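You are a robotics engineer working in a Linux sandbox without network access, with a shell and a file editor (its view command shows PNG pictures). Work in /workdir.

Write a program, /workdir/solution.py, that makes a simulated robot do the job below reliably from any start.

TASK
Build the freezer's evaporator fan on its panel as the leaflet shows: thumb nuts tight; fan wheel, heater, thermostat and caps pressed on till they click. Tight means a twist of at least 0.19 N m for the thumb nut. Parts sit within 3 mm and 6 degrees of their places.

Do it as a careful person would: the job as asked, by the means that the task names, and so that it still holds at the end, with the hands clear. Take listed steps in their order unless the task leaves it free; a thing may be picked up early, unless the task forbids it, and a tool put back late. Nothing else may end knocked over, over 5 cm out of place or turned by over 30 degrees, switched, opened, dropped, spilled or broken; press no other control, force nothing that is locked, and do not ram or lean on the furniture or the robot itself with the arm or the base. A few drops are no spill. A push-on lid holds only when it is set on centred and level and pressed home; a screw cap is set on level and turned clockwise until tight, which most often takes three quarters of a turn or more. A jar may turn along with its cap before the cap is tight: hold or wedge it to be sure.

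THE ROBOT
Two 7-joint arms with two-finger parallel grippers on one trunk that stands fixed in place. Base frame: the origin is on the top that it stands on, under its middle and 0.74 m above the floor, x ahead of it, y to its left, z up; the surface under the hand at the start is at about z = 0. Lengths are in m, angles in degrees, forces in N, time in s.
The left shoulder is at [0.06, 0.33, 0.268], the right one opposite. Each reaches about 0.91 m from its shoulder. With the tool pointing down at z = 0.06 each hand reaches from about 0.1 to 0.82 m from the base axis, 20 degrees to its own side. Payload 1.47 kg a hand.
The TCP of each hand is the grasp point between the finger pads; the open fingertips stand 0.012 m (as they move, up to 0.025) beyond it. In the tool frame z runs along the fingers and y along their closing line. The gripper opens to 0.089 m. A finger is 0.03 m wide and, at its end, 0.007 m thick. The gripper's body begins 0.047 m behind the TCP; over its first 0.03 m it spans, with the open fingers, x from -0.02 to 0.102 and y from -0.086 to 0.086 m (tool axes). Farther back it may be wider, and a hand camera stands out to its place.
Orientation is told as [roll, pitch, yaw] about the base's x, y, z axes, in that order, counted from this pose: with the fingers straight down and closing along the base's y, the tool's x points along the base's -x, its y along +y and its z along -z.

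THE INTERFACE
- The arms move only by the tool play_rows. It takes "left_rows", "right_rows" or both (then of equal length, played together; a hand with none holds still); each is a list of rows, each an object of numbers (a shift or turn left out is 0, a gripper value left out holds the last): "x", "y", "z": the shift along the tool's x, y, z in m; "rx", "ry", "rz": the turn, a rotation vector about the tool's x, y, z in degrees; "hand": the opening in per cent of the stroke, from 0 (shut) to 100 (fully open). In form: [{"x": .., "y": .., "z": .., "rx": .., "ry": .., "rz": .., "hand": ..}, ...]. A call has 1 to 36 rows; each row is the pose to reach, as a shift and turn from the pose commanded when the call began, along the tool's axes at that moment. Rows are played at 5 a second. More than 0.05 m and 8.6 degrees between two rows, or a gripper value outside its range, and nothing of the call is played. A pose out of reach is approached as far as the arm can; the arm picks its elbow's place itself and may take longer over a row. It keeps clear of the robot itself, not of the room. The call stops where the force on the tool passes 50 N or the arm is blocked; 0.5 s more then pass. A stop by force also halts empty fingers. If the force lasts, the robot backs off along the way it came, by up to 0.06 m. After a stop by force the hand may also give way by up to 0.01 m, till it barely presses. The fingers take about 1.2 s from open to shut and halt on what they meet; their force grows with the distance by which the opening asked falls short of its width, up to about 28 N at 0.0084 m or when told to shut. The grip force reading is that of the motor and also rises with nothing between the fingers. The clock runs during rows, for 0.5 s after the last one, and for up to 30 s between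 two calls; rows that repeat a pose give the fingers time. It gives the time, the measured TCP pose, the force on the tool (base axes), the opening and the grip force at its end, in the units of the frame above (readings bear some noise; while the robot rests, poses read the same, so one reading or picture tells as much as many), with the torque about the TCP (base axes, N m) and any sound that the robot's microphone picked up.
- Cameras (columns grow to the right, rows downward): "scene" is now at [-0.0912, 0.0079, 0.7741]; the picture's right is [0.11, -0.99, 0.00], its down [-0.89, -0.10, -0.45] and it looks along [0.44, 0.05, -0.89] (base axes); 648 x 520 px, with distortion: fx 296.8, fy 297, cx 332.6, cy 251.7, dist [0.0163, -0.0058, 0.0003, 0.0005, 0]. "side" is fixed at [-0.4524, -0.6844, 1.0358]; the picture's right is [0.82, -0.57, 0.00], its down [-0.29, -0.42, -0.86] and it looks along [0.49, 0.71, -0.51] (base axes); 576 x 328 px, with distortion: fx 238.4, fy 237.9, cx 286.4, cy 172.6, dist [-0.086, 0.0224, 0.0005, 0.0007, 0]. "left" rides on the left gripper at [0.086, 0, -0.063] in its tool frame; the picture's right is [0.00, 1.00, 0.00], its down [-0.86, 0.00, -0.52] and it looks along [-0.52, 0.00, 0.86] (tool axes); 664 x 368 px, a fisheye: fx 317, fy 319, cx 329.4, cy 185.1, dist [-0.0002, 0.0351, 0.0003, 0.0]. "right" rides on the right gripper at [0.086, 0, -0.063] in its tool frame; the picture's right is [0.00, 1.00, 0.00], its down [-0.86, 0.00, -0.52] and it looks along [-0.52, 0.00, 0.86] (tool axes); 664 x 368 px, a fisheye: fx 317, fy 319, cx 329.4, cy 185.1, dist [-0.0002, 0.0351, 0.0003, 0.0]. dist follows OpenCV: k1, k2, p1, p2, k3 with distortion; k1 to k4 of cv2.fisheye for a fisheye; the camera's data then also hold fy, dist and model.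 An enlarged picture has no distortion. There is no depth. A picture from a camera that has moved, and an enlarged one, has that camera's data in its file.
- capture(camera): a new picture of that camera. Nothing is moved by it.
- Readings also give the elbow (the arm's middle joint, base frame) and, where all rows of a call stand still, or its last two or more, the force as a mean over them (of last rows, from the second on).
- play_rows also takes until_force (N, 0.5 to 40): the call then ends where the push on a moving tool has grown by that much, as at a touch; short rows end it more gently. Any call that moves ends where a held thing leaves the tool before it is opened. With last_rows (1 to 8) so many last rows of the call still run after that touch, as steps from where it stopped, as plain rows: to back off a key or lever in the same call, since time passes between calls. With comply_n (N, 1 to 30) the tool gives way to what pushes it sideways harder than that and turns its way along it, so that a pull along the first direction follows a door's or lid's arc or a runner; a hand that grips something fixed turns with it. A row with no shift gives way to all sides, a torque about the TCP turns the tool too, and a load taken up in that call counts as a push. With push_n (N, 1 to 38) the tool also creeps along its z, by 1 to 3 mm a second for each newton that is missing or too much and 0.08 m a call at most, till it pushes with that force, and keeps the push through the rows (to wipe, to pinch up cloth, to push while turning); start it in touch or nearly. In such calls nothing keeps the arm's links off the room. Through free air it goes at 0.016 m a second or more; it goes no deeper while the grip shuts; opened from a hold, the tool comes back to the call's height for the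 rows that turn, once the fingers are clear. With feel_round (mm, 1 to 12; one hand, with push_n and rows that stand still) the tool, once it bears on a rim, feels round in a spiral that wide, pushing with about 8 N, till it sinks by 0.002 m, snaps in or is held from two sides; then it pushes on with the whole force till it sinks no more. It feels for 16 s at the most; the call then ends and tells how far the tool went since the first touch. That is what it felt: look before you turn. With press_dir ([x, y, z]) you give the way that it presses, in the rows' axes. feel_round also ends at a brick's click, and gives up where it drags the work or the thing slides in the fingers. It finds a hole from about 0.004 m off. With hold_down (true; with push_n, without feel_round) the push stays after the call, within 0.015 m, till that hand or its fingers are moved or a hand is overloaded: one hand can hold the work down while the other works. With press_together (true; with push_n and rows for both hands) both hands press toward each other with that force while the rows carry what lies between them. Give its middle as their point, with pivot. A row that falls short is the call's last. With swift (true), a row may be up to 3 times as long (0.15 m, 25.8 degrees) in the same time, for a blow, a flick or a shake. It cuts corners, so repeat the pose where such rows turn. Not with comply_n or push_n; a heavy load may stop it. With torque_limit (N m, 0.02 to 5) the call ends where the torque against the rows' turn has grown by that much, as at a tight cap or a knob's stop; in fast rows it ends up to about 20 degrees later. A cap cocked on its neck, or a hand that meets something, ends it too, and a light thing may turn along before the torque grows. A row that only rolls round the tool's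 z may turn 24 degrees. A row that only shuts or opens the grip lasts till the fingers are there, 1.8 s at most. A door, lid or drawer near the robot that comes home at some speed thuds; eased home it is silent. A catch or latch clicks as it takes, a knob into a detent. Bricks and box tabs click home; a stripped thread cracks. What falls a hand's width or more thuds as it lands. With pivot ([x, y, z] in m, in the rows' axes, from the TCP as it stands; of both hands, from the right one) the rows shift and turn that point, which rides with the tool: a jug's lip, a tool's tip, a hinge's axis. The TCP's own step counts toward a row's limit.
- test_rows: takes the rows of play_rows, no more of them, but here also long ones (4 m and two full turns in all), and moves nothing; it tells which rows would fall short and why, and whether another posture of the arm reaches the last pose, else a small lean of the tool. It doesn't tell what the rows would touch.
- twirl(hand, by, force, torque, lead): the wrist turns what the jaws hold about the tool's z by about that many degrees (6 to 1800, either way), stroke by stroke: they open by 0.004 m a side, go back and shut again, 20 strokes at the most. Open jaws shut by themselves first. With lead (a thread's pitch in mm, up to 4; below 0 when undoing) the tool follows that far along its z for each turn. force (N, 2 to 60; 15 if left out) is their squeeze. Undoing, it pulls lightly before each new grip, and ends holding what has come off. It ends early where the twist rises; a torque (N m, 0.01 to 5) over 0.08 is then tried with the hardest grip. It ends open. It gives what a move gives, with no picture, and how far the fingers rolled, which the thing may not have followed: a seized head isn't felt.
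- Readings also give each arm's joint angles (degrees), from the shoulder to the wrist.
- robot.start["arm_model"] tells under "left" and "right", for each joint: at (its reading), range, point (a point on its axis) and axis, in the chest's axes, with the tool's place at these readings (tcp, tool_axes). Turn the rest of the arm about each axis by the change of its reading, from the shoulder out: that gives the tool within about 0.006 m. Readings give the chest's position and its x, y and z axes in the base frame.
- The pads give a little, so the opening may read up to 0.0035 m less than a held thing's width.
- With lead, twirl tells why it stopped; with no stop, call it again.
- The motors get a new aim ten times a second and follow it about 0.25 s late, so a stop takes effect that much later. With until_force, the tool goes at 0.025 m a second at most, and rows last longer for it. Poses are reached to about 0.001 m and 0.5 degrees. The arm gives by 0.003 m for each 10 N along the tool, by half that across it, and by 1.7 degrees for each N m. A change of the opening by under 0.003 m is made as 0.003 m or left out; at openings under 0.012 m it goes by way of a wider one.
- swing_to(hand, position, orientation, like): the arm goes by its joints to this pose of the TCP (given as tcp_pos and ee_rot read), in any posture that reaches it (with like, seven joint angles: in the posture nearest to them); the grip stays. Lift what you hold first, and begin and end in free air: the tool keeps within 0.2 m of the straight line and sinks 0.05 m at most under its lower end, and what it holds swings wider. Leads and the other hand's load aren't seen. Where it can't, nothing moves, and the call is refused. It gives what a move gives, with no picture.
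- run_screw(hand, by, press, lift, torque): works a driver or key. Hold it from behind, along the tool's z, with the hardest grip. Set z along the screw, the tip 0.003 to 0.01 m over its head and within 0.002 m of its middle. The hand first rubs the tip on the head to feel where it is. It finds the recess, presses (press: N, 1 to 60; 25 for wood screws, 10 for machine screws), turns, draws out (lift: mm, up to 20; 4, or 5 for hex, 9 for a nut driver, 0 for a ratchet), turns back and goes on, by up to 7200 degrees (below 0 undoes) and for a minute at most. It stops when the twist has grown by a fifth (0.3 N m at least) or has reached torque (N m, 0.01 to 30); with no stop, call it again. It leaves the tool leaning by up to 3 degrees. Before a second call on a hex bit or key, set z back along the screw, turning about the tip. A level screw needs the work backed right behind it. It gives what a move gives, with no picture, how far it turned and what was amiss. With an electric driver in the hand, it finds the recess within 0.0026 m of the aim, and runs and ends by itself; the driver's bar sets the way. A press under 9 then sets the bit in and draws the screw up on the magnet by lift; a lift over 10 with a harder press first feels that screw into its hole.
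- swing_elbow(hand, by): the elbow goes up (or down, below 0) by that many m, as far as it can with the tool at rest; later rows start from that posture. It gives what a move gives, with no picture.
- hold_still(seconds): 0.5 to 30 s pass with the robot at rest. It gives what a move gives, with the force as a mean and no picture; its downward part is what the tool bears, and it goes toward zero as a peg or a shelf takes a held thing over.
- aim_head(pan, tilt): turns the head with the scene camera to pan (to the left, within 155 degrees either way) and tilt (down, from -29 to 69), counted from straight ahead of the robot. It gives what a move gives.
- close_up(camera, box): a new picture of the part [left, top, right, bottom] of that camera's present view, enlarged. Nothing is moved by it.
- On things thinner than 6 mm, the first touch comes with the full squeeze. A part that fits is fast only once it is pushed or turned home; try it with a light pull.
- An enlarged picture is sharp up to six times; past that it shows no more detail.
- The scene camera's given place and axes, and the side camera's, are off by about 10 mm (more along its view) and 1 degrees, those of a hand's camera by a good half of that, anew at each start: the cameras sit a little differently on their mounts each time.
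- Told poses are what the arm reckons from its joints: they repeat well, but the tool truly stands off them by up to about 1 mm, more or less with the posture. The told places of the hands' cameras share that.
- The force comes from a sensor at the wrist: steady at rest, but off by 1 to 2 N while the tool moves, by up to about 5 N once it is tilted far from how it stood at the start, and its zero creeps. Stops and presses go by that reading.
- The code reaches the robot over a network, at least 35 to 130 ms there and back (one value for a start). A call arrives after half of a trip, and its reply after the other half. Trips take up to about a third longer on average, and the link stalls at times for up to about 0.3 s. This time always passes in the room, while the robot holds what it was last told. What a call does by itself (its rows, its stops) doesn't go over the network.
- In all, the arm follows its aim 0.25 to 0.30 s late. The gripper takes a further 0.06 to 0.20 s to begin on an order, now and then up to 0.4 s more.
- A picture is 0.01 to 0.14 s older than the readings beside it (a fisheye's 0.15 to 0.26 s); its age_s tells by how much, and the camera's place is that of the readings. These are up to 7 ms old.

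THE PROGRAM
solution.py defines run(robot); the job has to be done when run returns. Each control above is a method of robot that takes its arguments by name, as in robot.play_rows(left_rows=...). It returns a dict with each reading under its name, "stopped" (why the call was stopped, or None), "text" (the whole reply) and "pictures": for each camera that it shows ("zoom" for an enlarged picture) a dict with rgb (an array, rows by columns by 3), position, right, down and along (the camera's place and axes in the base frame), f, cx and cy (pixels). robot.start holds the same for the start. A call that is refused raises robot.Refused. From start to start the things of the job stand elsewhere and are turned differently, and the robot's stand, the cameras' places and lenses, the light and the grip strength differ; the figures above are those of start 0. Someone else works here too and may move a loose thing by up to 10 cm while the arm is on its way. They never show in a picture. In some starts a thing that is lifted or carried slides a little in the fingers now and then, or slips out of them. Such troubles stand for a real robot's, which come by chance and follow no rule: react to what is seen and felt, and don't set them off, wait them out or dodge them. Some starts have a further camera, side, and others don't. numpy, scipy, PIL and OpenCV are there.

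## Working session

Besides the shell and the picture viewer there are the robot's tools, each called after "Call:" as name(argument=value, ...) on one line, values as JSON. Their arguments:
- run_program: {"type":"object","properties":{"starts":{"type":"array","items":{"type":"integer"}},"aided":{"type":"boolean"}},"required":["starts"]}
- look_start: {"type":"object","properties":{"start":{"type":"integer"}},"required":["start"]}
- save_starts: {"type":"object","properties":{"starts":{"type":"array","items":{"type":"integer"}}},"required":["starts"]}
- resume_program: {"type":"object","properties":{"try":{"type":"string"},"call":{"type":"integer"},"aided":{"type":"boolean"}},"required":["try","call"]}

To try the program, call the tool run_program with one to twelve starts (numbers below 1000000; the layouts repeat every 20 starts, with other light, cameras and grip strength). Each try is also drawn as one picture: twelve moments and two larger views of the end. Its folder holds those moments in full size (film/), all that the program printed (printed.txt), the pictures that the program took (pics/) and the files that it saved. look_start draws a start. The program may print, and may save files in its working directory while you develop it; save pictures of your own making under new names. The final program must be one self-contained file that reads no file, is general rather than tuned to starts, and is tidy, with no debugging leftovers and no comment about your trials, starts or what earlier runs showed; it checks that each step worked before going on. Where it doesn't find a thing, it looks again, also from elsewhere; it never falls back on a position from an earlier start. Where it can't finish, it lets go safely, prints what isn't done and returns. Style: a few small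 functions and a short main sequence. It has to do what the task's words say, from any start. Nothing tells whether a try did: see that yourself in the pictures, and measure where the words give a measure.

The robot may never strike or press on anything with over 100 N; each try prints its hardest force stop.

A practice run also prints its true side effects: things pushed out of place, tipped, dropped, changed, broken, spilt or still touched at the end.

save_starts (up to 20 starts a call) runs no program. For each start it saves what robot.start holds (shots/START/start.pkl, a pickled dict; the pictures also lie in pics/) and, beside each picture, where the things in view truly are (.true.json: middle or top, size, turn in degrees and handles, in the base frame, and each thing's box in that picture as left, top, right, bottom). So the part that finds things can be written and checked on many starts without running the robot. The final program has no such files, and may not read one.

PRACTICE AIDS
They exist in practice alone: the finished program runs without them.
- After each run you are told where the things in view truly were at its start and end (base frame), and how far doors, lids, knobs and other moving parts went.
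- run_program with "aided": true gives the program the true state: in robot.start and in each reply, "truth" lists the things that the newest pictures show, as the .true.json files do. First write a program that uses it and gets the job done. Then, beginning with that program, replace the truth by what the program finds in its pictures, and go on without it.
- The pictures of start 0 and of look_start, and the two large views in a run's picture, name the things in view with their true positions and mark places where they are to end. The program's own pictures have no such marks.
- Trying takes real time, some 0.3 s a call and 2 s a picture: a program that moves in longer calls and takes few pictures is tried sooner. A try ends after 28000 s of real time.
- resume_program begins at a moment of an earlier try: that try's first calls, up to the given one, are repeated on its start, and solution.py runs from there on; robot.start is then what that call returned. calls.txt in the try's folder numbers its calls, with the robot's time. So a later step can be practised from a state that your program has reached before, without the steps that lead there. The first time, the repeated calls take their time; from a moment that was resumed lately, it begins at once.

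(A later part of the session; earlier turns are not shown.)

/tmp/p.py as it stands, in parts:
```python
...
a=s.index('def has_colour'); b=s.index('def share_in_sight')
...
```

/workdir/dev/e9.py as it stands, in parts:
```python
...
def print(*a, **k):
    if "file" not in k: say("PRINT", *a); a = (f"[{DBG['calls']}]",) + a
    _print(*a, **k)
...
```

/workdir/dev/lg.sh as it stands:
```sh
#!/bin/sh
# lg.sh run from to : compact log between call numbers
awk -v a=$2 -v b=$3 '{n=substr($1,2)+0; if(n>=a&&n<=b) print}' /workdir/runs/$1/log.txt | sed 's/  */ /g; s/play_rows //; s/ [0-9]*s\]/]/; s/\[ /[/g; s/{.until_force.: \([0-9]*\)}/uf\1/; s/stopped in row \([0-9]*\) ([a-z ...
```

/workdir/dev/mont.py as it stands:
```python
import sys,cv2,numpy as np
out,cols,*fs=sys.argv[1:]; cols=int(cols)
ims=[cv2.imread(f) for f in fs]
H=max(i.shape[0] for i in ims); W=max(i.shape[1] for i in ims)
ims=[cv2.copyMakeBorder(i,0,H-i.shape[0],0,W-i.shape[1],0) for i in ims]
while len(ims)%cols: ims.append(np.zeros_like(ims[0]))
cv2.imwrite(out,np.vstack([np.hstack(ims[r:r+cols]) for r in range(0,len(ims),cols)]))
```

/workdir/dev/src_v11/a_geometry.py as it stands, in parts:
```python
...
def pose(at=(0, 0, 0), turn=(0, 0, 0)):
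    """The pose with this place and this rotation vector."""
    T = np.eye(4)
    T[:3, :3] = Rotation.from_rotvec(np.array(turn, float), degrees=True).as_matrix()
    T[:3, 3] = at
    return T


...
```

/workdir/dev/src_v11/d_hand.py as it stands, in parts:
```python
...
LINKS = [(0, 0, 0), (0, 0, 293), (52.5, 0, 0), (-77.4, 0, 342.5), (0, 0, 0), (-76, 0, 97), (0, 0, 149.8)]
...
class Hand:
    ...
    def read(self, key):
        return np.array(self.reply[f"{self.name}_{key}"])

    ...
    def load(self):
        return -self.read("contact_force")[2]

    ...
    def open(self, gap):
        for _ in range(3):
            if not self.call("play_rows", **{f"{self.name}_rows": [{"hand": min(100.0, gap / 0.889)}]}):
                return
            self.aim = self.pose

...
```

```bash
cd /workdir && ls runs/049_start25/film; ls shots | head -30; python3 - <<'E'
import json,glob
names=set()
for f in glob.glob('shots/*/pics/*.true.json')[:400]:
    d=json.load(open(f))
    d=d['things'] if isinstance(d,dict) else d
    for t in d: names.add(t['name'])
print(names)
E
```

```text
00_0s.png
01_62s.png
02_126s.png
03_183s.png
04_280s.png
05_420s.png
06_768s.png
07_1074s.png
08_1381s.png
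09_1617s.png
10_1995s.png
11_2223s.png
0
1
10
11
12
13
14
15
16
17
18
19
2
3
4
5
6
7
8
9
{'red grommet', 'push cap', 'long spacer', 'fan motor', 'fan guard', 'motor bush', 'fan panel', 'motor strap', 'thumb nut', 'evaporator fan wheel'}
```

```bash
cd /workdir && grep -n -m1 "hardest press" runs/049_start25/log.txt | cut -c1-300; sh dev/lg.sh 049_start25 470 500 230 | grep -v " fit "; echo; grep -l "hardest press" runs/*/log.txt
```

```text
528:[341 799s] swing_to left  [359.9 487.4 295.5] [0.2, 54.6, 94.1] F [0.5, -2.4, -6.0] gap 23.7 [ 50 -58 -78 117  -2  93 -98] the left forearm leant on something, up to 196 N hardest press of base, trunk or arm so far: 173 N stopped (left hand): the arm was blocked (forearm on something outside)
[470] uf20 [413.8 75.1 137.7] [0.1, 0.8, -145.9] F [-1.2, -1.0, 2.1] gap 23.7 hardest press of base, trunk or arm so far: 173 N r19 TOUCH
[471] uf28 [414.3 76.2 136.2] [0.1, 0.9, -145.9] F [-1.9, -1.8, 1.6] gap 23.7 heard: snap hardest press of base, trunk or arm so far: 173 N r23 TOUCH
[471] HEIGHT fan wheel -0.63
[472] [415.4 76.9 136.7] [0.1, 0.9, -145.9] F [0.0, 0.0, -0.2] gap 29.1 hardest press of base, trunk or arm so far: 173 N
[473] [415. 76.5 162.2] [0.1, 0.9, -145.8] F [-0.1, 0.0, -0.1] gap 29.1 hardest press of base, trunk or arm so far: 173 N
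[475] SEATED fan wheel [1.23 1.07 0.03 -0.38 0.25 0.48] tool [1.6 -0.31 -0. ]
[476] [414.1 76.5 245.5] [0.0, 1.2, -145.8] F [0.0, -0.1, 0.1] gap 29.1 hardest press of base, trunk or arm so far: 173 N
[476] ===== 9 thermostat
[477] swing_to [412.9 -330. 437.4] [-0.3, 49.9, 179.8] F [0.1, 2.3, -2.9] gap 29.1 [0 -60 0 150 0 40 0] hardest press of base, trunk or arm so far: 173 N
[478] swing_to [432.7 -320.5 528.7] [-74.2, 37.2, 115.1] F [0.0, 3.7, -4.3] gap 29.1 [0 -60 0 150 49 19 0] hardest press of base, trunk or arm so far: 173 N
[479] swing_to [433.2 -330.7 537.4] [-92.9, -9.8, 107.3] F [0.0, 4.7, -5.2] gap 29.1 [0 -60 0 150 100 17 1] hardest press of base, trunk or arm so far: 173 N
[480] swing_to [431. -348.3 510.4] [-104.0, -53.9, 107.1] F [0.1, 5.1, -5.7] gap 29.1 [-2 -60 1 151 144 11 3] hardest press of base, trunk or arm so far: 173 N
[481] swing_to [350.4 -394.1 359.3] [-36.4, -54.8, 30.9] F [-0.2, 3.0, -3.9] gap 29.1 [2 -60 0 151 157 -30 4] hardest press of base, trunk or arm so far: 173 N
[482] swing_to [242. -387.1 245.2] [-0.2, -0.2, 90.0] F [0.0, -0.2, 0.0] gap 29.1 [34 -34 -32 140 162 -71 -77] hardest press of base, trunk or arm so far: 173 N
[483] CROWD 8 dislike 0 lean 0
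[484] SEEN thermostat tilt 0 28@[242. -383. 4.]
[484] PRINT thermostat: things no longer lie as they did
[485] swing_to [242. -382.6 244.8] [0.0, -0.2, -89.8] F [-0.2, 0.1, 0.0] gap 29.1 [34 -33 -31 140 162 -70 103] hardest press of base, trunk or arm so far: 173 N
[486] CROWD 4 dislike 0 lean 0
[487] TRUTH
[488] [242. -382.7 244.8] [0.0, -0.1, -90.0] F [-0.1, 0.1, -0.1] gap 32.4 hardest press of base, trunk or arm so far: 173 N
[489] uf8 [242.6 -385.5 78. ] [0.0, -0.1, -90.0] F [-0.1, 0.0, 0.2] gap 32.4 hardest press of base, trunk or arm so far: 173 N
[490] SEEN thermostat tilt 0 211@[243. -385. 6.]
[491] uf6 [242.5 -384.6 40.6] [0.0, -0.2, -90.0] F [0.1, -0.1, 0.1] gap 32.4 hardest press of base, trunk or arm so far: 173 N
[492] [242.4 -384.6 40.6] [0.0, -0.1, -90.0] F [-0.1, 0.0, 0.0] gap 22.8 hardest press of base, trunk or arm so far: 173 N
[494] uf9 [242.7 -384.7 60.4] [0.0, -0.2, -90.0] F [-0.2, 0.1, -0.4] gap 22.8 hardest press of base, trunk or arm so far: 173 N
[495] [242.1 -384.7 244.7] [0.0, -0.1, -90.0] F [-0.2, 0.0, -0.3] gap 22.8 hardest press of base, trunk or arm so far: 173 N
[496] swing_to [350.8 -394.6 359.9] [-36.1, -54.3, 30.6] F [-0.1, 2.9, -4.2] gap 22.8 [2 -60 0 150 157 -31 4] hardest press of base, trunk or arm so far: 173 N
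[497] swing_to [431.4 -348.4 512. ] [-103.6, -53.9, 106.7] F [-0.3, 5.1, -6.1] gap 22.8 [0 -60 0 150 145 10 0] hardest press of base, trunk or arm so far: 173 N
[498] swing_to [433.3 -330.5 537.1] [-93.2, -9.6, 107.3] F [-0.1, 4.6, -5.3] gap 22.8 [-1 -60 0 150 101 18 -1] hardest press of base, trunk or arm so far: 173 N
[499] swing_to [433.1 -319.5 529.3] [-73.9, 37.1, 115.6] F [-0.1, 3.6, -4.4] gap 22.8 [0 -60 0 150 49 20 0] hardest press of base, trunk or arm so far: 173 N
[500] swing_to [412.7 -329.7 437. ] [-0.3, 49.8, 179.8] F [0.0, 2.4, -3.0] gap 22.8 [0 -60 0 150 0 40 0] hardest press of base, trunk or arm so far: 173 N

runs/031_start0/log.txt
runs/049_start18/log.txt
runs/049_start25/log.txt
```

```bash
cd /workdir && sh dev/lg.sh 049_start25 328 352 260 | grep -v " fit "; echo; grep -m1 -B6 -A4 "hardest press" runs/049_start18/log.txt | grep -v " fit " | cut -c1-330;  grep -m1 -B3 "hardest press" runs/031_start0/log.txt | cut -c1-330
```

```text
[328] SEATED thumb nut none
[328] PRINT thumb nut: the part is not on its seat
[329] [365.7 70.6 245.6] [-0.3, -0.1, 53.9] F [0.1, 0.6, -1.2] gap 34.8 
[330] SEEN thumb nut tilt 0 28@[289. 91. 11.]
[330] SEEN thumb nut tilt 180 31@[289. 92. 11.]
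[330] TRUTH [457, 77, 84]/0 [288, 91, 19]/180
[331] swing_to [280.7 61. 245.2] [0.0, -30.0, 75.0] F [-0.3, 0.2, -1.2] gap 34.8 [-16 -25 70 122 -1 84 -56]
[332] CROWD 13 dislike 60 lean 30
[333] TRUTH [457, 77, 84]/0 [288, 91, 19]/180
[334] [281. 60.8 245. ] [0.0, -30.0, 75.1] F [0.0, 0.3, -0.9] gap 34.8 
[335] uf8 [280.9 62.4 80.7] [0.0, -30.0, 75.1] F [0.1, 0.3, -0.8] gap 34.8 
[336] SEEN thumb nut tilt 180 172@[288. 91. 12.]
[337] uf6 [286.2 82.7 43.3] [0.1, -30.0, 75.1] F [0.1, 0.3, -0.8] gap 34.8 
[338] [286.1 82.7 43.4] [0.1, -30.0, 75.1] F [0.0, 0.5, -0.3] gap 23.7 
[339] uf9 [286. 82.7 63.3] [0.1, -30.0, 75.1] F [0.3, 0.3, -1.2] gap 23.7 
[340] [285.9 83.1 245.2] [0.1, -30.1, 75.1] F [0.3, 0.1, -1.2] gap 23.7 
[341] swing_to [359.9 487.4 295.5] [0.2, 54.6, 94.1] F [0.5, -2.4, -6.0] gap 23.7 [50 -58 -78 117 -2 93 -98] the left forearm leant on something, up to 196 N hardest press of base, trunk or arm so far: 173 N stopped (left hand): the arm was blocked (forearm on
[343] [360.8 489.8 299.3] [-0.9, 53.8, 93.3] F [-0.5, 1.0, -1.3] gap 23.7 the left forearm leant on something, up to 36 N hardest press of base, trunk or arm so far: 173 N r2 the arm was blocked
[344] swing_to [357.9 498. 314.9] [-1.2, 54.3, 100.1] F [-0.6, 0.9, -1.3] gap 23.7 [45 -59 -74 118 -1 90 -93] the left forearm leant on something, up to 29 N hardest press of base, trunk or arm so far: 173 N stopped (left hand): the arm was blocked (forearm on
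[346] [359. 497.4 314.7] [-1.3, 54.2, 99.6] F [-1.1, 0.5, -1.3] gap 23.7 the left forearm leant on something, up to 17 N hardest press of base, trunk or arm so far: 173 N r2 the arm was blocked
[347] swing_to [285. 475.9 244.9] [-0.4, 60.0, 140.3] F [-0.5, 0.5, -1.5] gap 23.7 [-4 -75 -67 160 -4 63 -82] hardest press of base, trunk or arm so far: 173 N
[348] CROWD 505 dislike 0 lean 60
[349] [338.5 432.6 57.6] [-0.2, 59.9, 140.4] F [-0.5, 0.4, -1.4] gap 23.7 hardest press of base, trunk or arm so far: 173 N
[350] uf4 [338.5 432.3 29.7] [-0.2, 59.9, 140.5] F [-0.5, 0.5, -0.2] gap 23.7 hardest press of base, trunk or arm so far: 173 N r17 TOUCH
[351] [338.5 432.2 29.6] [-0.2, 59.9, 140.5] F [-0.5, 0.4, -1.0] gap 31.5 hardest press of base, trunk or arm so far: 173 N
[352] [305.1 459.1 54.2] [-0.1, 59.9, 140.5] F [-0.6, 0.2, -0.9] gap 31.5 hardest press of base, trunk or arm so far: 173 N

[348 834s] play_rows left {'until_force': 6} [375.8 400.1  32.2] [-0.1, -20.0, -49.2] F [-0.4, 0.0, 0.1] gap 34.5 
[349 836s] play_rows left  [376.3 400.5  32.7] [0.0, -20.0, -49.2] F [0.3, 0.6, 2.7] gap 23.5 
[350 837s] play_rows left {'until_force': 9} [375.8 400.3  51.5] [-0.1, -20.0, -49.2] F [-0.5, -0.1, -0.8] gap 23.5 
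[351 839s] play_rows left  [375.  400.1 245.3] [-0.1, -20.0, -49.2] F [-0.4, -0.1, -0.4] gap 23.5 
[352 839s] REFUSED swing_to {'hand': 'left', 'position': [0.37483910218433375, 0.49893216863458395, 0.245], 'orientation': [0.0, 60.00000000000001, 84.09787138381932]} it found no way there; nothing moved
[354 845s] play_rows left  [378.4 492.8 248.9] [-2.8, 58.5, 78.8] F [-0.8, 0.3, -0.9] gap 23.5  the left wrist leant on something, up to 59 N hardest press of base, trunk or arm so far: 59 N stopped in row 23 (left hand): the arm was blocked
[355 848s] swing_to left  [463.1 391.7 245. ] [-0.4, 59.9, -6.2] F [-0.2, -0.1, -0.4] gap 23.5 [ 20  45 -37  68   2 131 152] the left wrist leant on something, up to 19 N hardest press of base, trunk or arm so far: 59 N
[356 848s] CROWD 457 dislike 0 lean 60
[357 850s] play_rows left  [394.5 398.9  58.5] [-0.3, 59.8, -6.2] F [-0.2, -0.3, -0.2] gap 23.5  hardest press of base, trunk or arm so far: 59 N
[358 854s] play_rows left {'until_force': 4} [394.5 398.5  29.7] [-0.3, 59.9, -6.1] F [-0.4, -0.2, 0.8] gap 23.5  hardest press of base, trunk or arm so far: 59 N stopped in row 17 (left hand): TOUCH
[333 659s] swing_to right  [ 405.7 -306.4  245.2] [0.2, 60.3, 77.6] F [-1.4, 1.1, 0.7] gap 14.3 [-72 -63  84 124   3  83  98]
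[334 659s] CROWD 133
[335 661s] play_rows right  [ 405.5 -306.6   58.1] [0.0, 60.1, 77.5] F [-1.7, 1.1, 0.9] gap 14.3 
[336 664s] play_rows right {'until_force': 4} [ 407.1 -307.1   40.4] [-1.1, 59.6, 76.2] F [-1.7, 0.2, 1.1] gap 14.3  the right wrist leant on something, up to 45 N hardest press of base, trunk or arm so far: 37 N stops so far: 1 stopped in row 13 (right hand): the arm was blocked (hand on something outside)
```

```bash
cd /workdir && ls shots/0/pics; python3 dev/mont.py viz/a.png 4 $(for s in 0 1 2 3 4 5 6 7 8 9 18 19; do ls shots/$s/pics/*scene.png | head -1; done); python3 -c "
from PIL import Image; print(Image.open('viz/a.png').size)"
```

```text
000_left.json
000_left.png
000_left.true.json
000_right.json
000_right.png
000_right.true.json
000_scene.json
000_scene.png
000_scene.true.json
000_side.json
000_side.png
000_side.true.json
(2592, 1560)
```

View /workdir/viz/a.png

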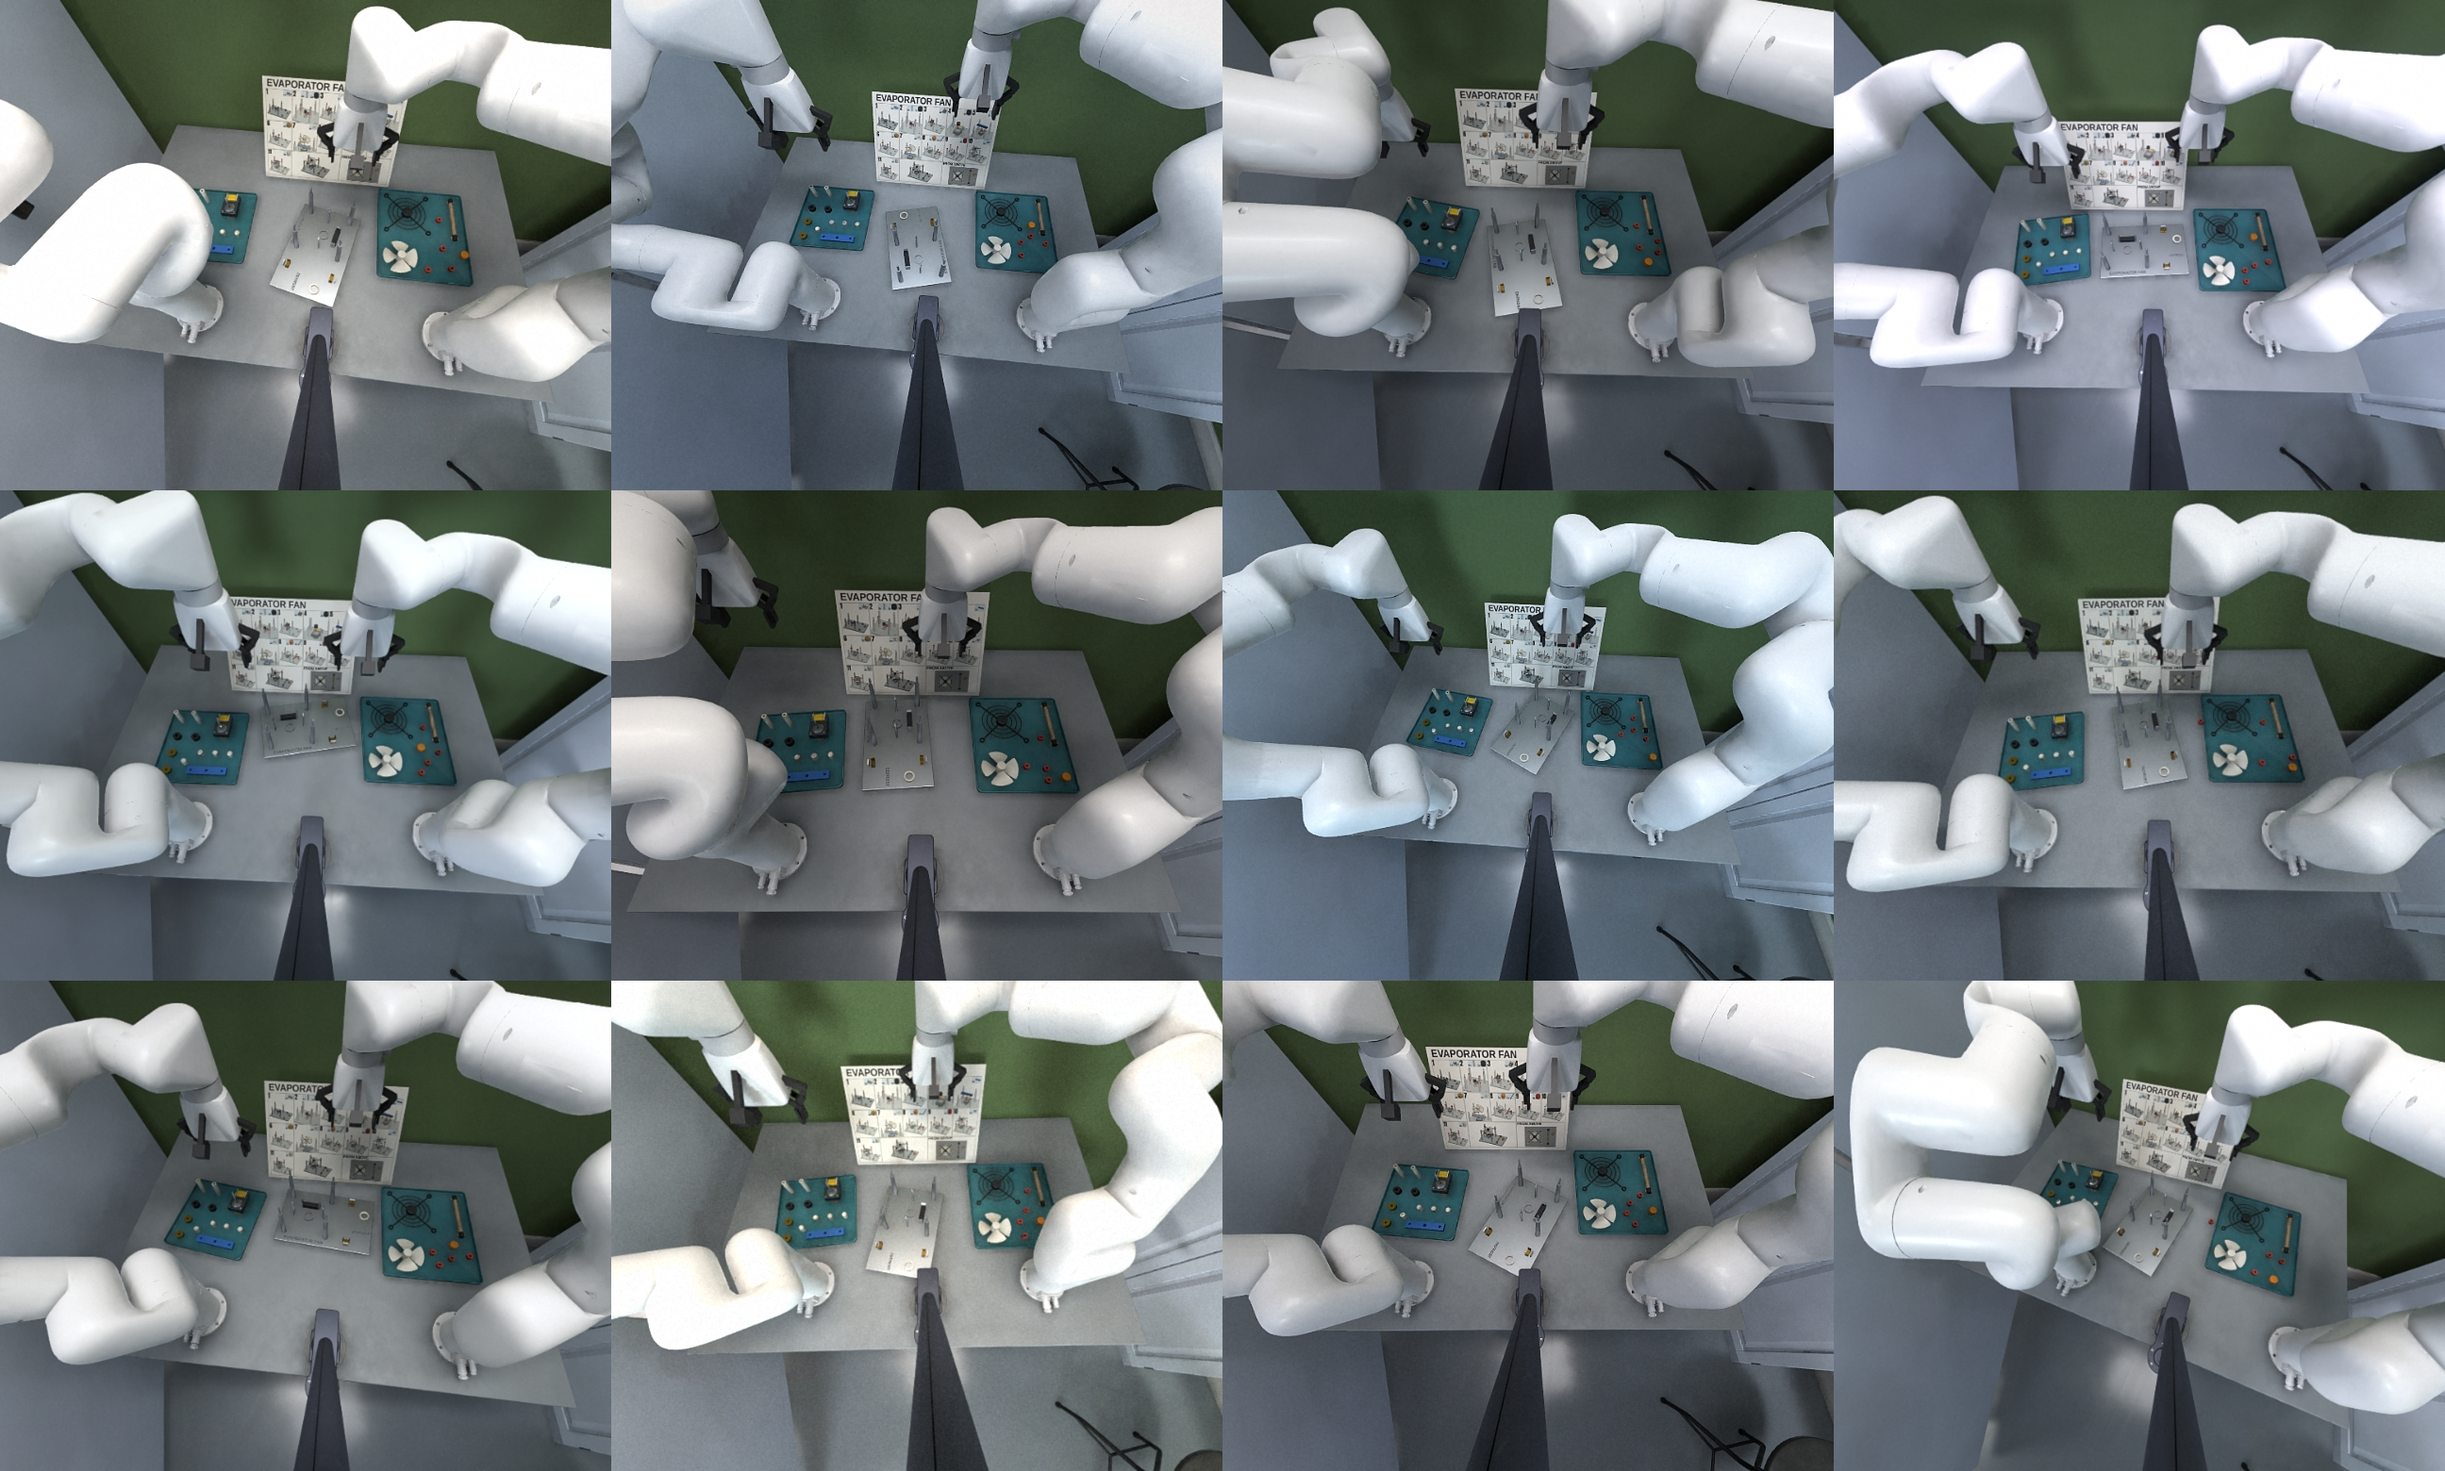

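```bash
cd /workdir && cat dev/lib.py; cat shots/5/pics/000_scene.json; python3 - <<'E'
exec(open('dev/lib.py').read())
def pts(side,j):
    T = pose((60, 330 * side, 268)); out=[]
    for k, (angle, link) in enumerate(zip(j, LINKS)):
        T = T @ pose(turn=(0, angle, 0) if k % 2 else (0, 0, -side * angle)) @ pose(link); out.append(T[:3,3].round())
    return np.array(out)
print(pts(1,[50,-58,-78,117,-2,93,-98]))
print(pts(1,[45,-59,-74,118,-1,90,-93]))
print(pts(1,[-48,-44,1,141,1,82,-47]))
print(pts(1,[-77.3, -36.2, 2.0, 131.1, 1.2, 85.0, 104.2]))
E
```

```text
import glob,pickle,os
for _f in sorted(glob.glob('/workdir/src/[a-z]_*.py')): exec(compile(open(_f).read(),_f,'exec'))
np.set_printoptions(precision=2,suppress=True,linewidth=200)
def told(p):
    T=np.eye(4); T[:3,:3]=Rotation.from_matrix(np.c_[p['right'],p['down'],p['along']]).as_matrix(); T[:3,3]=np.array(p['position'])*1000; return T
def toolpose(st,h):
    T=np.eye(4); T[:3,:3]=Rotation.from_euler('xyz',st[h+'_ee_rot'],degrees=True).as_matrix()@np.diag([-1.,1,-1]); T[:3,3]=np.array(st[h+'_tcp_pos'])*1000; return T
def draw(view,items,up=2,step=1.5,img=None):
    im=cv2.resize(view.rgb[...,::-1].astype(np.uint8),None,fx=up,fy=up,interpolation=cv2.INTER_CUBIC) if img is None else img
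    for k,(s,T) in enumerate(items):
        P,px,n=view.edges(s,T,step,[it for j,it in enumerate(items) if j!=k])
        if not len(P): continue
        off,st=view.nearest_edges(px,n,2.5)
        for p,o,t in zip(px,off,st):
            cv2.circle(im,tuple(np.round(((p+.5)*up-.5)*16).astype(int)),12,(0,255,0) if t>0 and abs(o)<1.3 else (0,0,255),-1,cv2.LINE_AA,4)
    return im
def mont(out,ims,cols):
    ims=list(ims)
    while len(ims)%cols: ims.append(np.zeros_like(ims[0]))
    cv2.imwrite(out,np.vstack([np.hstack(ims[r:r+cols]) for r in range(0,len(ims),cols)]))
def refine(model,th,free,V,Ts,slack,reaches=(3,2,1.5,1,.7,.5,.4,.4),others=lambda i:(),shared=False,stepmm=1.5,thprior=3.):
    """joint fit of model numbers and poses"""
    th=dict(th); Ts=[T.copy() for T in Ts]; T0=[T.copy() for T in Ts]; nf=len(free); nv=1 if shared else len(V)
    for reach in reaches:
        H=np.zeros((nf+6*nv,)*2); g=np.zeros(nf+6*nv); S=model(th); Sd=[model({**th,k:th[k]+1e-4}) for k in free]; hits=[]
        for i,(v,T) in enumerate(zip(V,Ts)):
            eye=moved(inverse(T),v.camera[:3,3]); P,Dn=S.edges(eye,stepmm)
            ok=~S.hides(P,eye,-.2); ok[ok]=v.shows(moved(T,P[ok]),others(i))
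            X=moved(T,P[ok]); px,dep=v.project(X); al=unit(v.project(X+.1*Dn[ok]@T[:3,:3].T)[0]-px); n=np.c_[-al[:,1],al[:,0]]
            span=max(2.5,reach*v.lens[0,0]/np.median(dep)); off,st=v.nearest_edges(px,n,span)
            pull=np.array([((v.project(X+.01*a)[0]-px)*n).sum(1)/.01 for a in np.eye(3)]).T
            J=np.zeros((len(X),nf+6*nv)); o=nf+(0 if shared else 6*i)
            J[:,o:o+6]=np.c_[pull,np.radians(np.cross(X-T[:3,3],pull))]
            for k,s in enumerate(Sd):
                P2=s.edges(eye,stepmm)[0]
                if len(P2)==len(P): J[:,k]=(((P2-P)[ok]@T[:3,:3].T)*pull).sum(1)/1e-4
            w=np.minimum(st/8,1)/(1+(off/(.35*span))**2)/(.6*span)**2
            H+=J.T@(J*w[:,None]); g+=J.T@(w*off); hits.append(((st>0)&(abs(off)<1.3)).mean())
        H[:nf,:nf]+=np.eye(nf)/thprior**2
        for i in range(nv):
            o=nf+6*i; pr=np.diag(1/np.square(np.array(slack,float))); H[o:o+6,o:o+6]+=pr
            g[o:o+6]-=pr@np.r_[Ts[i][:3,3]-T0[i][:3,3],as_vector(Ts[i]@inverse(T0[i]))[3:]]
        d=np.linalg.solve(H,g)
        for k,key in enumerate(free): th[key]+=d[k]
        for i in range(len(V)):
            o=nf+(0 if shared else 6*i); F=pose(Ts[i][:3,3]); Ts[i]=F@pose(d[o:o+3],d[o+3:o+6])@inverse(F)@Ts[i]
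    sd=np.sqrt(np.diag(np.linalg.inv(H)))
    print(', '.join(f'{k}={th[k]:.2f}({s:.2f})' for k,s in zip(free,sd))); print('hits',np.round(hits,2))
    return th,Ts
_dbg=open('/workdir/dev/debug.py').read(); exec(_dbg[_dbg.index('def _unpack'):_dbg.index('def dump_state')])
def load(f):
    d=pickle.load(open(f,'rb')); L=d['lens']; st=d['state']
    b=Bench(); vars(b).update(_unpack(st['bench'])); hs=[_unpack(h) for h in st['hands']]
    h=min(hs,key=lambda h:apart(h['aim'],d['tool']))
    gap=max(d['gap'],h['part'].width) if h['part'] else d['gap']
    v=View(dict(rgb=cv2.imdecode(d['png'],1)[...,::-1],f=L[0,0],cx=L[0,2],cy=L[1,2]),d['camera'],[(Shape(bulk=gripper(gap)[:10]),d['tool'])])
    v.tool,v.bench,v.hand,v.file,v.gap=d['tool'],b,h,f,d['gap']
    v.held=[(h['part'].shape,d['tool']@h['held'])] if h['part'] else []
    return v
def logged(runs,pat):
    import re
    out=[]
    for r in runs:
        for l in open(f'/workdir/runs/{r}/log.txt'):
            m=re.match(r'\[(\d+) \d+s\]\s+fit (%s) ([\d.]+)/(\d+) \[(.*?)\]'%pat,l)
            if m and os.path.exists(f'/workdir/runs/{r}/v{int(m[1]):04d}.pkl'):
                x=np.array(m[5].split(),float); out.append((f'/workdir/runs/{r}/v{int(m[1]):04d}.pkl',pose(x[:3],x[3:]),float(m[3])))
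    return out
{"position": [-0.0841, -0.0008, 0.7801], "right": [-0.0117, -0.9999, 0.0], "down": [-0.8554, 0.01, -0.518], "along": [0.5179, -0.0061, -0.8554], "f": 324.1, "cx": 332.6, "cy": 251.7, "fy": 324.2, "dist": [0.0163, -0.0058, 0.0003, 0.0005, 0], "model": "radial", "age_s": 0.096}[[  60.  330.  268.]
 [-100.  520.  423.]
 [ -57.  549.  433.]
 [ 270.  678.  447.]
 [ 270.  678.  447.]
 [ 350.  610.  382.]
 [ 358.  488.  296.]]
[[  60.  330.  268.]
 [-118.  508.  419.]
 [ -77.  538.  431.]
 [ 244.  678.  464.]
 [ 244.  678.  464.]
 [ 334.  618.  405.]
 [ 359.  499.  318.]]
[[ 60. 330. 268.]
 [-76. 179. 479.]
 [-50. 206. 515.]
 [187. 463. 550.]
 [187. 463. 550.]
 [240. 519. 455.]
 [242. 521. 305.]]
[[ 60. 330. 268.]
 [ 22. 161. 504.]
 [ 33. 202. 535.]
 [120. 539. 583.]
 [120. 539. 583.]
 [139. 613. 486.]
 [139. 613. 336.]]
```

```bash
cd /workdir && python3 - <<'E'
import json,cv2,numpy as np
for s in (5,3,19,17):
    c=json.load(open(f'shots/{s}/pics/000_scene.json')); im=cv2.imread(f'shots/{s}/pics/000_scene.png')
    R=np.c_[c['right'],c['down'],c['along']]; p=np.array(c['position'])*1000
    xs,ys=np.meshgrid(np.arange(900,-200,-2.),np.arange(1000,-800,-2.),indexing='ij')
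    P=(np.stack([xs,ys,0*xs],-1)-p)@R
    px=cv2.projectPoints(P.reshape(-1,3),np.zeros(3),np.zeros(3),np.array([[c['f'],0,c['cx']],[0,c['fy'],c['cy']],[0,0,1]]),np.array(c['dist'],float))[0].reshape(*xs.shape,2).astype(np.float32)
    o=cv2.remap(im,px,None,1)
    for x in range(-100,900,100): cv2.line(o,(0,(900-x)//2),(12,(900-x)//2),(0,255,255)); cv2.putText(o,str(x),(14,(900-x)//2+4),0,.4,(0,255,255))
    for y in range(-700,1000,100): cv2.line(o,((1000-y)//2,0),((1000-y)//2,12),(0,255,255)); cv2.putText(o,str(y),((1000-y)//2-14,24),0,.4,(0,255,255))
    for y in (700,-600): cv2.line(o,((1000-y)//2,0),((1000-y)//2,550),(0,0,255))
    cv2.line(o,(0,100),(900,100),(0,0,255))
    cv2.imwrite(f'viz/t{s}.png',o)
E
python3 dev/mont.py viz/a.png 2 viz/t5.png viz/t3.png viz/t19.png viz/t17.png
```

```text
(no output)
```

View /workdir/viz/a.png

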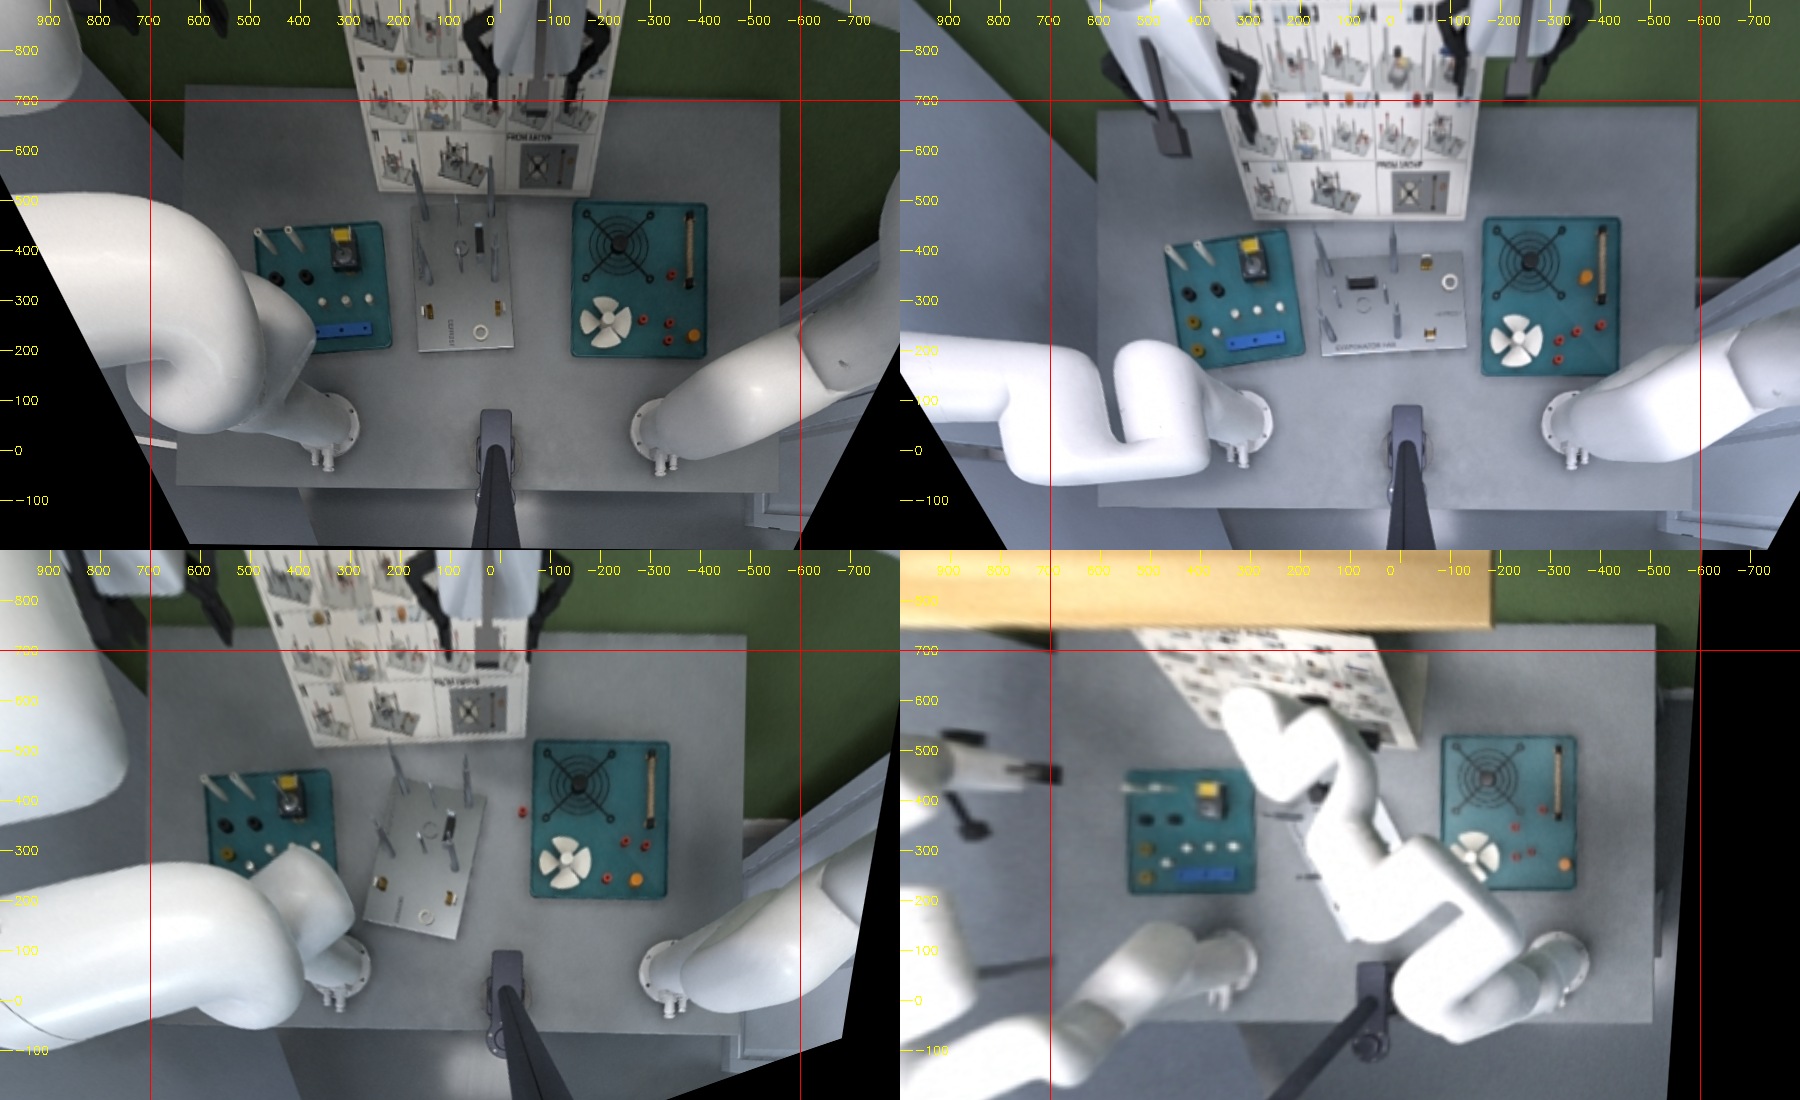

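```bash
cd /workdir && cat dev/cand.py | head -40; cat dev/raw.py; grep -E "DROP|TRUTH|PRINT|CROWD|SEEN|REFUSED" runs/049_start23/log.txt | awk -F'[][ ]' '$2>=100' | cut -c1-200 | head -70
```

```text
exec(open('/workdir/dev/lib.py').read())
import sys
def tiles_of(view):
    middle=view.tool[:2,3]
    pixels = view.project(np.c_[TILES, np.zeros(len(TILES))])[0] / view.rgb.shape[1::-1]
    return TILES[(np.abs(pixels - 0.5) < 0.6).all(1) & (np.hypot(*(TILES - middle).T) < 230)]
name=sys.argv[1]; ims=[]
for f in sys.argv[2:]:
    r,c=f.split(':'); v=load(f'/workdir/runs/{r}/v{int(c):04d}.pkl'); b=v.bench; b.upset.add(name); b.failed=[]
    b.loose=[t for t in b.loose if t.part.name!=name]
    t0=time.time(); cs=candidates(v,b,name,tiles_of(v)); print(f,f'{time.time()-t0:.0f}s',len(cs))
    seen=[]
    for s,t in cs:
        if any(o.part.tilt==t.part.tilt and apart(o.pose,t.pose)<8 for o in seen): continue
        seen.append(t); fd=fit_loose(v,b,t)
        print('   ',round(s),'tilt',t.part.tilt,np.round(t.pose[:3,3]),round(yaw_of(t.pose)),round(tilt_of(t.pose)),fd and (round(fd.share,2),fd.count),b.has_room(t))
        if len(seen)>4: break
    ims.append(draw(v,[(t.part.shape,t.pose) for t in seen[:1]],up=1))
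mont('viz/a.png',ims,3)
import sys,pickle,cv2,numpy as np
out,cols,*fs=sys.argv[1:]; cols=int(cols); ims=[]
for f in fs:
    r,c=f.split(':'); im=cv2.imdecode(pickle.load(open(f'/workdir/runs/{r}/v{int(c):04d}.pkl','rb'))['png'],1)
    cv2.putText(im,f,(5,18),0,.55,(0,255,255),1); ims.append(im)
H=max(i.shape[0] for i in ims); W=max(i.shape[1] for i in ims)
ims=[cv2.copyMakeBorder(i,0,H-i.shape[0],0,W-i.shape[1],0) for i in ims]
while len(ims)%cols: ims.append(np.zeros_like(ims[0]))
cv2.imwrite(out,np.vstack([np.hstack(ims[r:r+cols]) for r in range(0,len(ims),cols)])); print(W,H)
[103 202s] CROWD 121 dislike 2 lean 1
[104 204s] DROP 2 bush path [-56.43  10.41 214.19   0.19  -0.1  139.93]
[112 218s] PRINT bush: the part slipped out of the fingers
[115 221s] CROWD 90 dislike 2 lean 0
[126 240s] PRINT bush: the part is not on its seat
[128 244s] SEEN bush tilt 90 16@[224.   6.  11.]
[128 244s] TRUTH [312, 434, 11]/0 [299, 162, 23]/90
[130 255s] CROWD 2 dislike 0 lean 0
[131 255s] TRUTH [312, 434, 11]/0 [299, 162, 23]/90
[134 264s] SEEN bush tilt 0 243@[312. 434.   4.]
[141 279s] CROWD 97 dislike 2 lean 0
[160 303s] CROWD 1 dislike 0 lean 0
[171 316s] CROWD 1 dislike 6 lean 0
[190 338s] CROWD 187 dislike 164 lean 25
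[191 338s] SEEN bush tilt 90 7@[224. 147.  11.] 13@[382.  39.  11.]
[191 338s] TRUTH [291, 86, 19]/0 [299, 162, 23]/90
[191 338s] PRINT bush: things no longer lie as they did
[193 348s] CROWD 23 dislike 160 lean 25
[194 348s] SEEN bush tilt 90 13@[212.  12.  11.]
[194 348s] TRUTH [291, 86, 19]/0 [299, 162, 23]/90
[194 348s] PRINT bush: things no longer lie as they did
[196 359s] CROWD 236 dislike 154 lean 20
[197 359s] SEEN bush tilt 60 20@[ 239. -194.    4.] 17@[ 237. -195.    4.]
[197 359s] TRUTH [291, 86, 19]/0 [299, 162, 23]/90
[197 359s] PRINT bush: things no longer lie as they did
[197 359s] PRINT bush: the arm can't get there
[197 359s] PRINT bush: the arm can't get there
[205 385s] CROWD 1317 dislike 0 lean 0
[206 385s] SEEN bush tilt 90 18@[ 347. -201.    4.] 17@[ 327. -230.    4.] 24@[ 333. -216.    4.] 19@[ 325. -238.    4.] 19@[ 357. -212.    4.] 26@[ 338. -208.    4.]
[206 385s] TRUTH [291, 86, 19]/0 [299, 162, 23]/90
[206 385s] PRINT bush: things no longer lie as they did
[213 409s] CROWD 151 dislike 40 lean 20
[214 409s] SEEN bush tilt 60 21@[ 328. -212.    4.] 23@[ 373. -283.    4.] 22@[ 339. -222.    4.] 24@[ 366. -283.    4.] 21@[ 415. -216.    4.] 22@[ 418. -231.    4.]
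[214 409s] SEEN bush tilt 90 20@[ 391. -193.    4.] 11@[ 344. -275.    4.] 13@[ 332. -265.    4.] 12@[ 357. -266.    4.] 15@[ 416. -275.    4.]
[214 409s] TRUTH [291, 86, 19]/0 [299, 162, 23]/90
[214 409s] PRINT bush: things no longer lie as they did
[217 422s] CROWD 189 dislike 12 lean 0
[218 422s] SEEN bush tilt 60 21@[ 400. -200.    4.] 24@[ 349. -201.    4.] 26@[ 390. -210.    4.] 25@[ 361. -196.    4.] 16@[ 373. -194.    4.] 22@[ 373. -207.    4.]
[218 422s] SEEN bush tilt 90 8@[ 355. -242.    4.] 10@[ 407. -256.    4.] 23@[ 416. -269.    4.] 12@[ 411. -246.    4.] 24@[ 417. -269.    4.]
[218 422s] TRUTH [291, 86, 19]/0 [299, 162, 23]/90
[218 422s] PRINT bush: things no longer lie as they did
[221 436s] CROWD 227 dislike 0 lean 0
[222 436s] SEEN bush tilt 60 19@[ 355. -279.    4.] 20@[ 241. -229.    4.] 21@[ 376. -285.    4.] 19@[ 238. -225.    4.] 21@[ 241. -228.    4.]
[222 436s] SEEN bush tilt 90 12@[ 336. -209.    4.] 29@[ 354. -193.    4.] 19@[ 347. -221.    4.] 23@[ 409. -248.    4.] 14@[ 426. -223.    4.] 12@[ 425. -231.    4.]
[222 436s] TRUTH [291, 86, 19]/0 [299, 162, 23]/90
[222 436s] PRINT bush: things no longer lie as they did
[224 446s] CROWD 191 dislike 164 lean 25
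[225 446s] TRUTH [291, 86, 19]/0 [299, 162, 23]/90
[228 456s] PRINT bush: the part is not where it was
[230 465s] SEEN bush tilt 60 19@[ 374. -285.    4.] 23@[ 377. -271.    4.] 20@[ 369. -270.    4.] 20@[ 332. -247.    4.] 21@[ 400. -282.    4.]
[230 465s] SEEN bush tilt 90 24@[ 357. -193.    4.] 17@[ 412. -251.    4.] 14@[ 225. -156.    4.] 12@[ 216. -157.    4.] 15@[ 360. -208.    4.] 10@[ 339. -212.    4.]
[230 465s] TRUTH [291, 86, 19]/0 [299, 162, 23]/90
[232 473s] CROWD 191 dislike 130 lean 25
[233 473s] TRUTH [291, 86, 19]/0 [299, 162, 23]/90
[240 497s] PRINT bush: the fingers missed the part
[242 499s] SEEN guard tilt 0 267@[ 382. -239.    4.]
[242 499s] SEEN bush tilt 60 23@[ 380. -284.    4.] 24@[ 377. -269.    4.] 19@[ 355. -254.    4.] 25@[ 337. -246.    4.]
[242 499s] SEEN bush tilt 90 19@[ 359. -195.    4.] 21@[ 219. -157.    4.] 22@[ 367. -205.    4.] 14@[ 209. -158.    4.] 10@[ 343. -214.    4.] 14@[ 417. -248.    4.]
[242 499s] TRUTH [291, 86, 19]/0 [299, 162, 23]/90
[245 513s] CROWD 157 dislike 12 lean 0
[246 513s] SEEN bush tilt 60 18@[ 236. -228.    4.] 15@[ 201. -235.    4.] 21@[ 239. -231.    4.]
[246 513s] SEEN bush tilt 90 17@[ 409. -280.    4.] 20@[ 413. -221.    4.] 17@[ 405. -196.    4.] 19@[ 401. -269.    4.] 20@[ 414. -252.    4.] 11@[ 338. -221.    4.]
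[246 513s] TRUTH [291, 86, 19]/0 [299, 162, 23]/90
[246 513s] PRINT bush: things no longer lie as they did
[247 522s] PRINT bush: the arm can't get there
[247 522s] PRINT bush: the arm can't get there
[254 534s] CROWD 1186 dislike 12 lean 0
[255 534s] SEEN bush tilt 60 24@[ 392. -196.    4.] 20@[ 333. -223.    5.] 20@[ 333. -223.    4.] 21@[ 403. -182.    4.] 26@[ 344. -258.    4.] 23@[ 398. -276.    4.]
[255 534s] SEEN bush tilt 90 18@[ 348. -200.    4.] 14@[ 164. -212.    4.] 24@[ 164. -218.    4.] 14@[ 164. -223.    4.] 12@[ 362. -209.    4.] 17@[ 372. -219.    4.]
[255 534s] TRUTH [291, 86, 19]/0 [299, 162, 23]/90
```

```bash
cd /workdir && python3 dev/raw.py viz/a.png 3 049_start20:447 049_start23:191 049_start24:189 049_start22:534 049_start22:315 049_start19:778 2>&1 | tail -3; ls runs/049_start22/v05[2-4]*.pkl runs/049_start24/v01[89]*.pkl runs/049_start23/v01[89]*.pkl runs/049_start19/v07[6-9]*.pkl runs/049_start22/v03[012]*.pkl | xargs -n1 basename | tr '\n' ' '
```

```text
    r,c=f.split(':'); im=cv2.imdecode(pickle.load(open(f'/workdir/runs/{r}/v{int(c):04d}.pkl','rb'))['png'],1)
                                                  ~~~~^^^^^^^^^^^^^^^^^^^^^^^^^^^^^^^^^^^^^^^^^^^^^
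FileNotFoundError: [Errno 2] No such file or directory: '/workdir/runs/049_start24/v0189.pkl'
v0761.pkl v0762.pkl v0764.pkl v0765.pkl v0773.pkl v0774.pkl v0778.pkl v0779.pkl v0781.pkl v0783.pkl v0785.pkl v0787.pkl v0789.pkl v0791.pkl v0793.pkl v0796.pkl v0799.pkl v0300.pkl v0303.pkl v0304.pkl v0307.pkl v0308.pkl v0312.pkl v0315.pkl v0320.pkl v0323.pkl v0529.pkl v0531.pkl v0532.pkl v0534.pkl v0538.pkl v0541.pkl v0547.pkl v0186.pkl v0187.pkl v0191.pkl v0194.pkl v0197.pkl v0185.pkl v0186.pkl v0188.pkl v0190.pkl v0192.pkl v0196.pkl v0198.pkl v0199.pkl 
```

```bash
cd /workdir && python3 dev/raw.py viz/a.png 3 049_start20:447 049_start23:191 049_start24:188 049_start22:534 049_start22:315 049_start19:778 049_start22:541 049_start22:320 049_start23:128
```

```text
664 664
```

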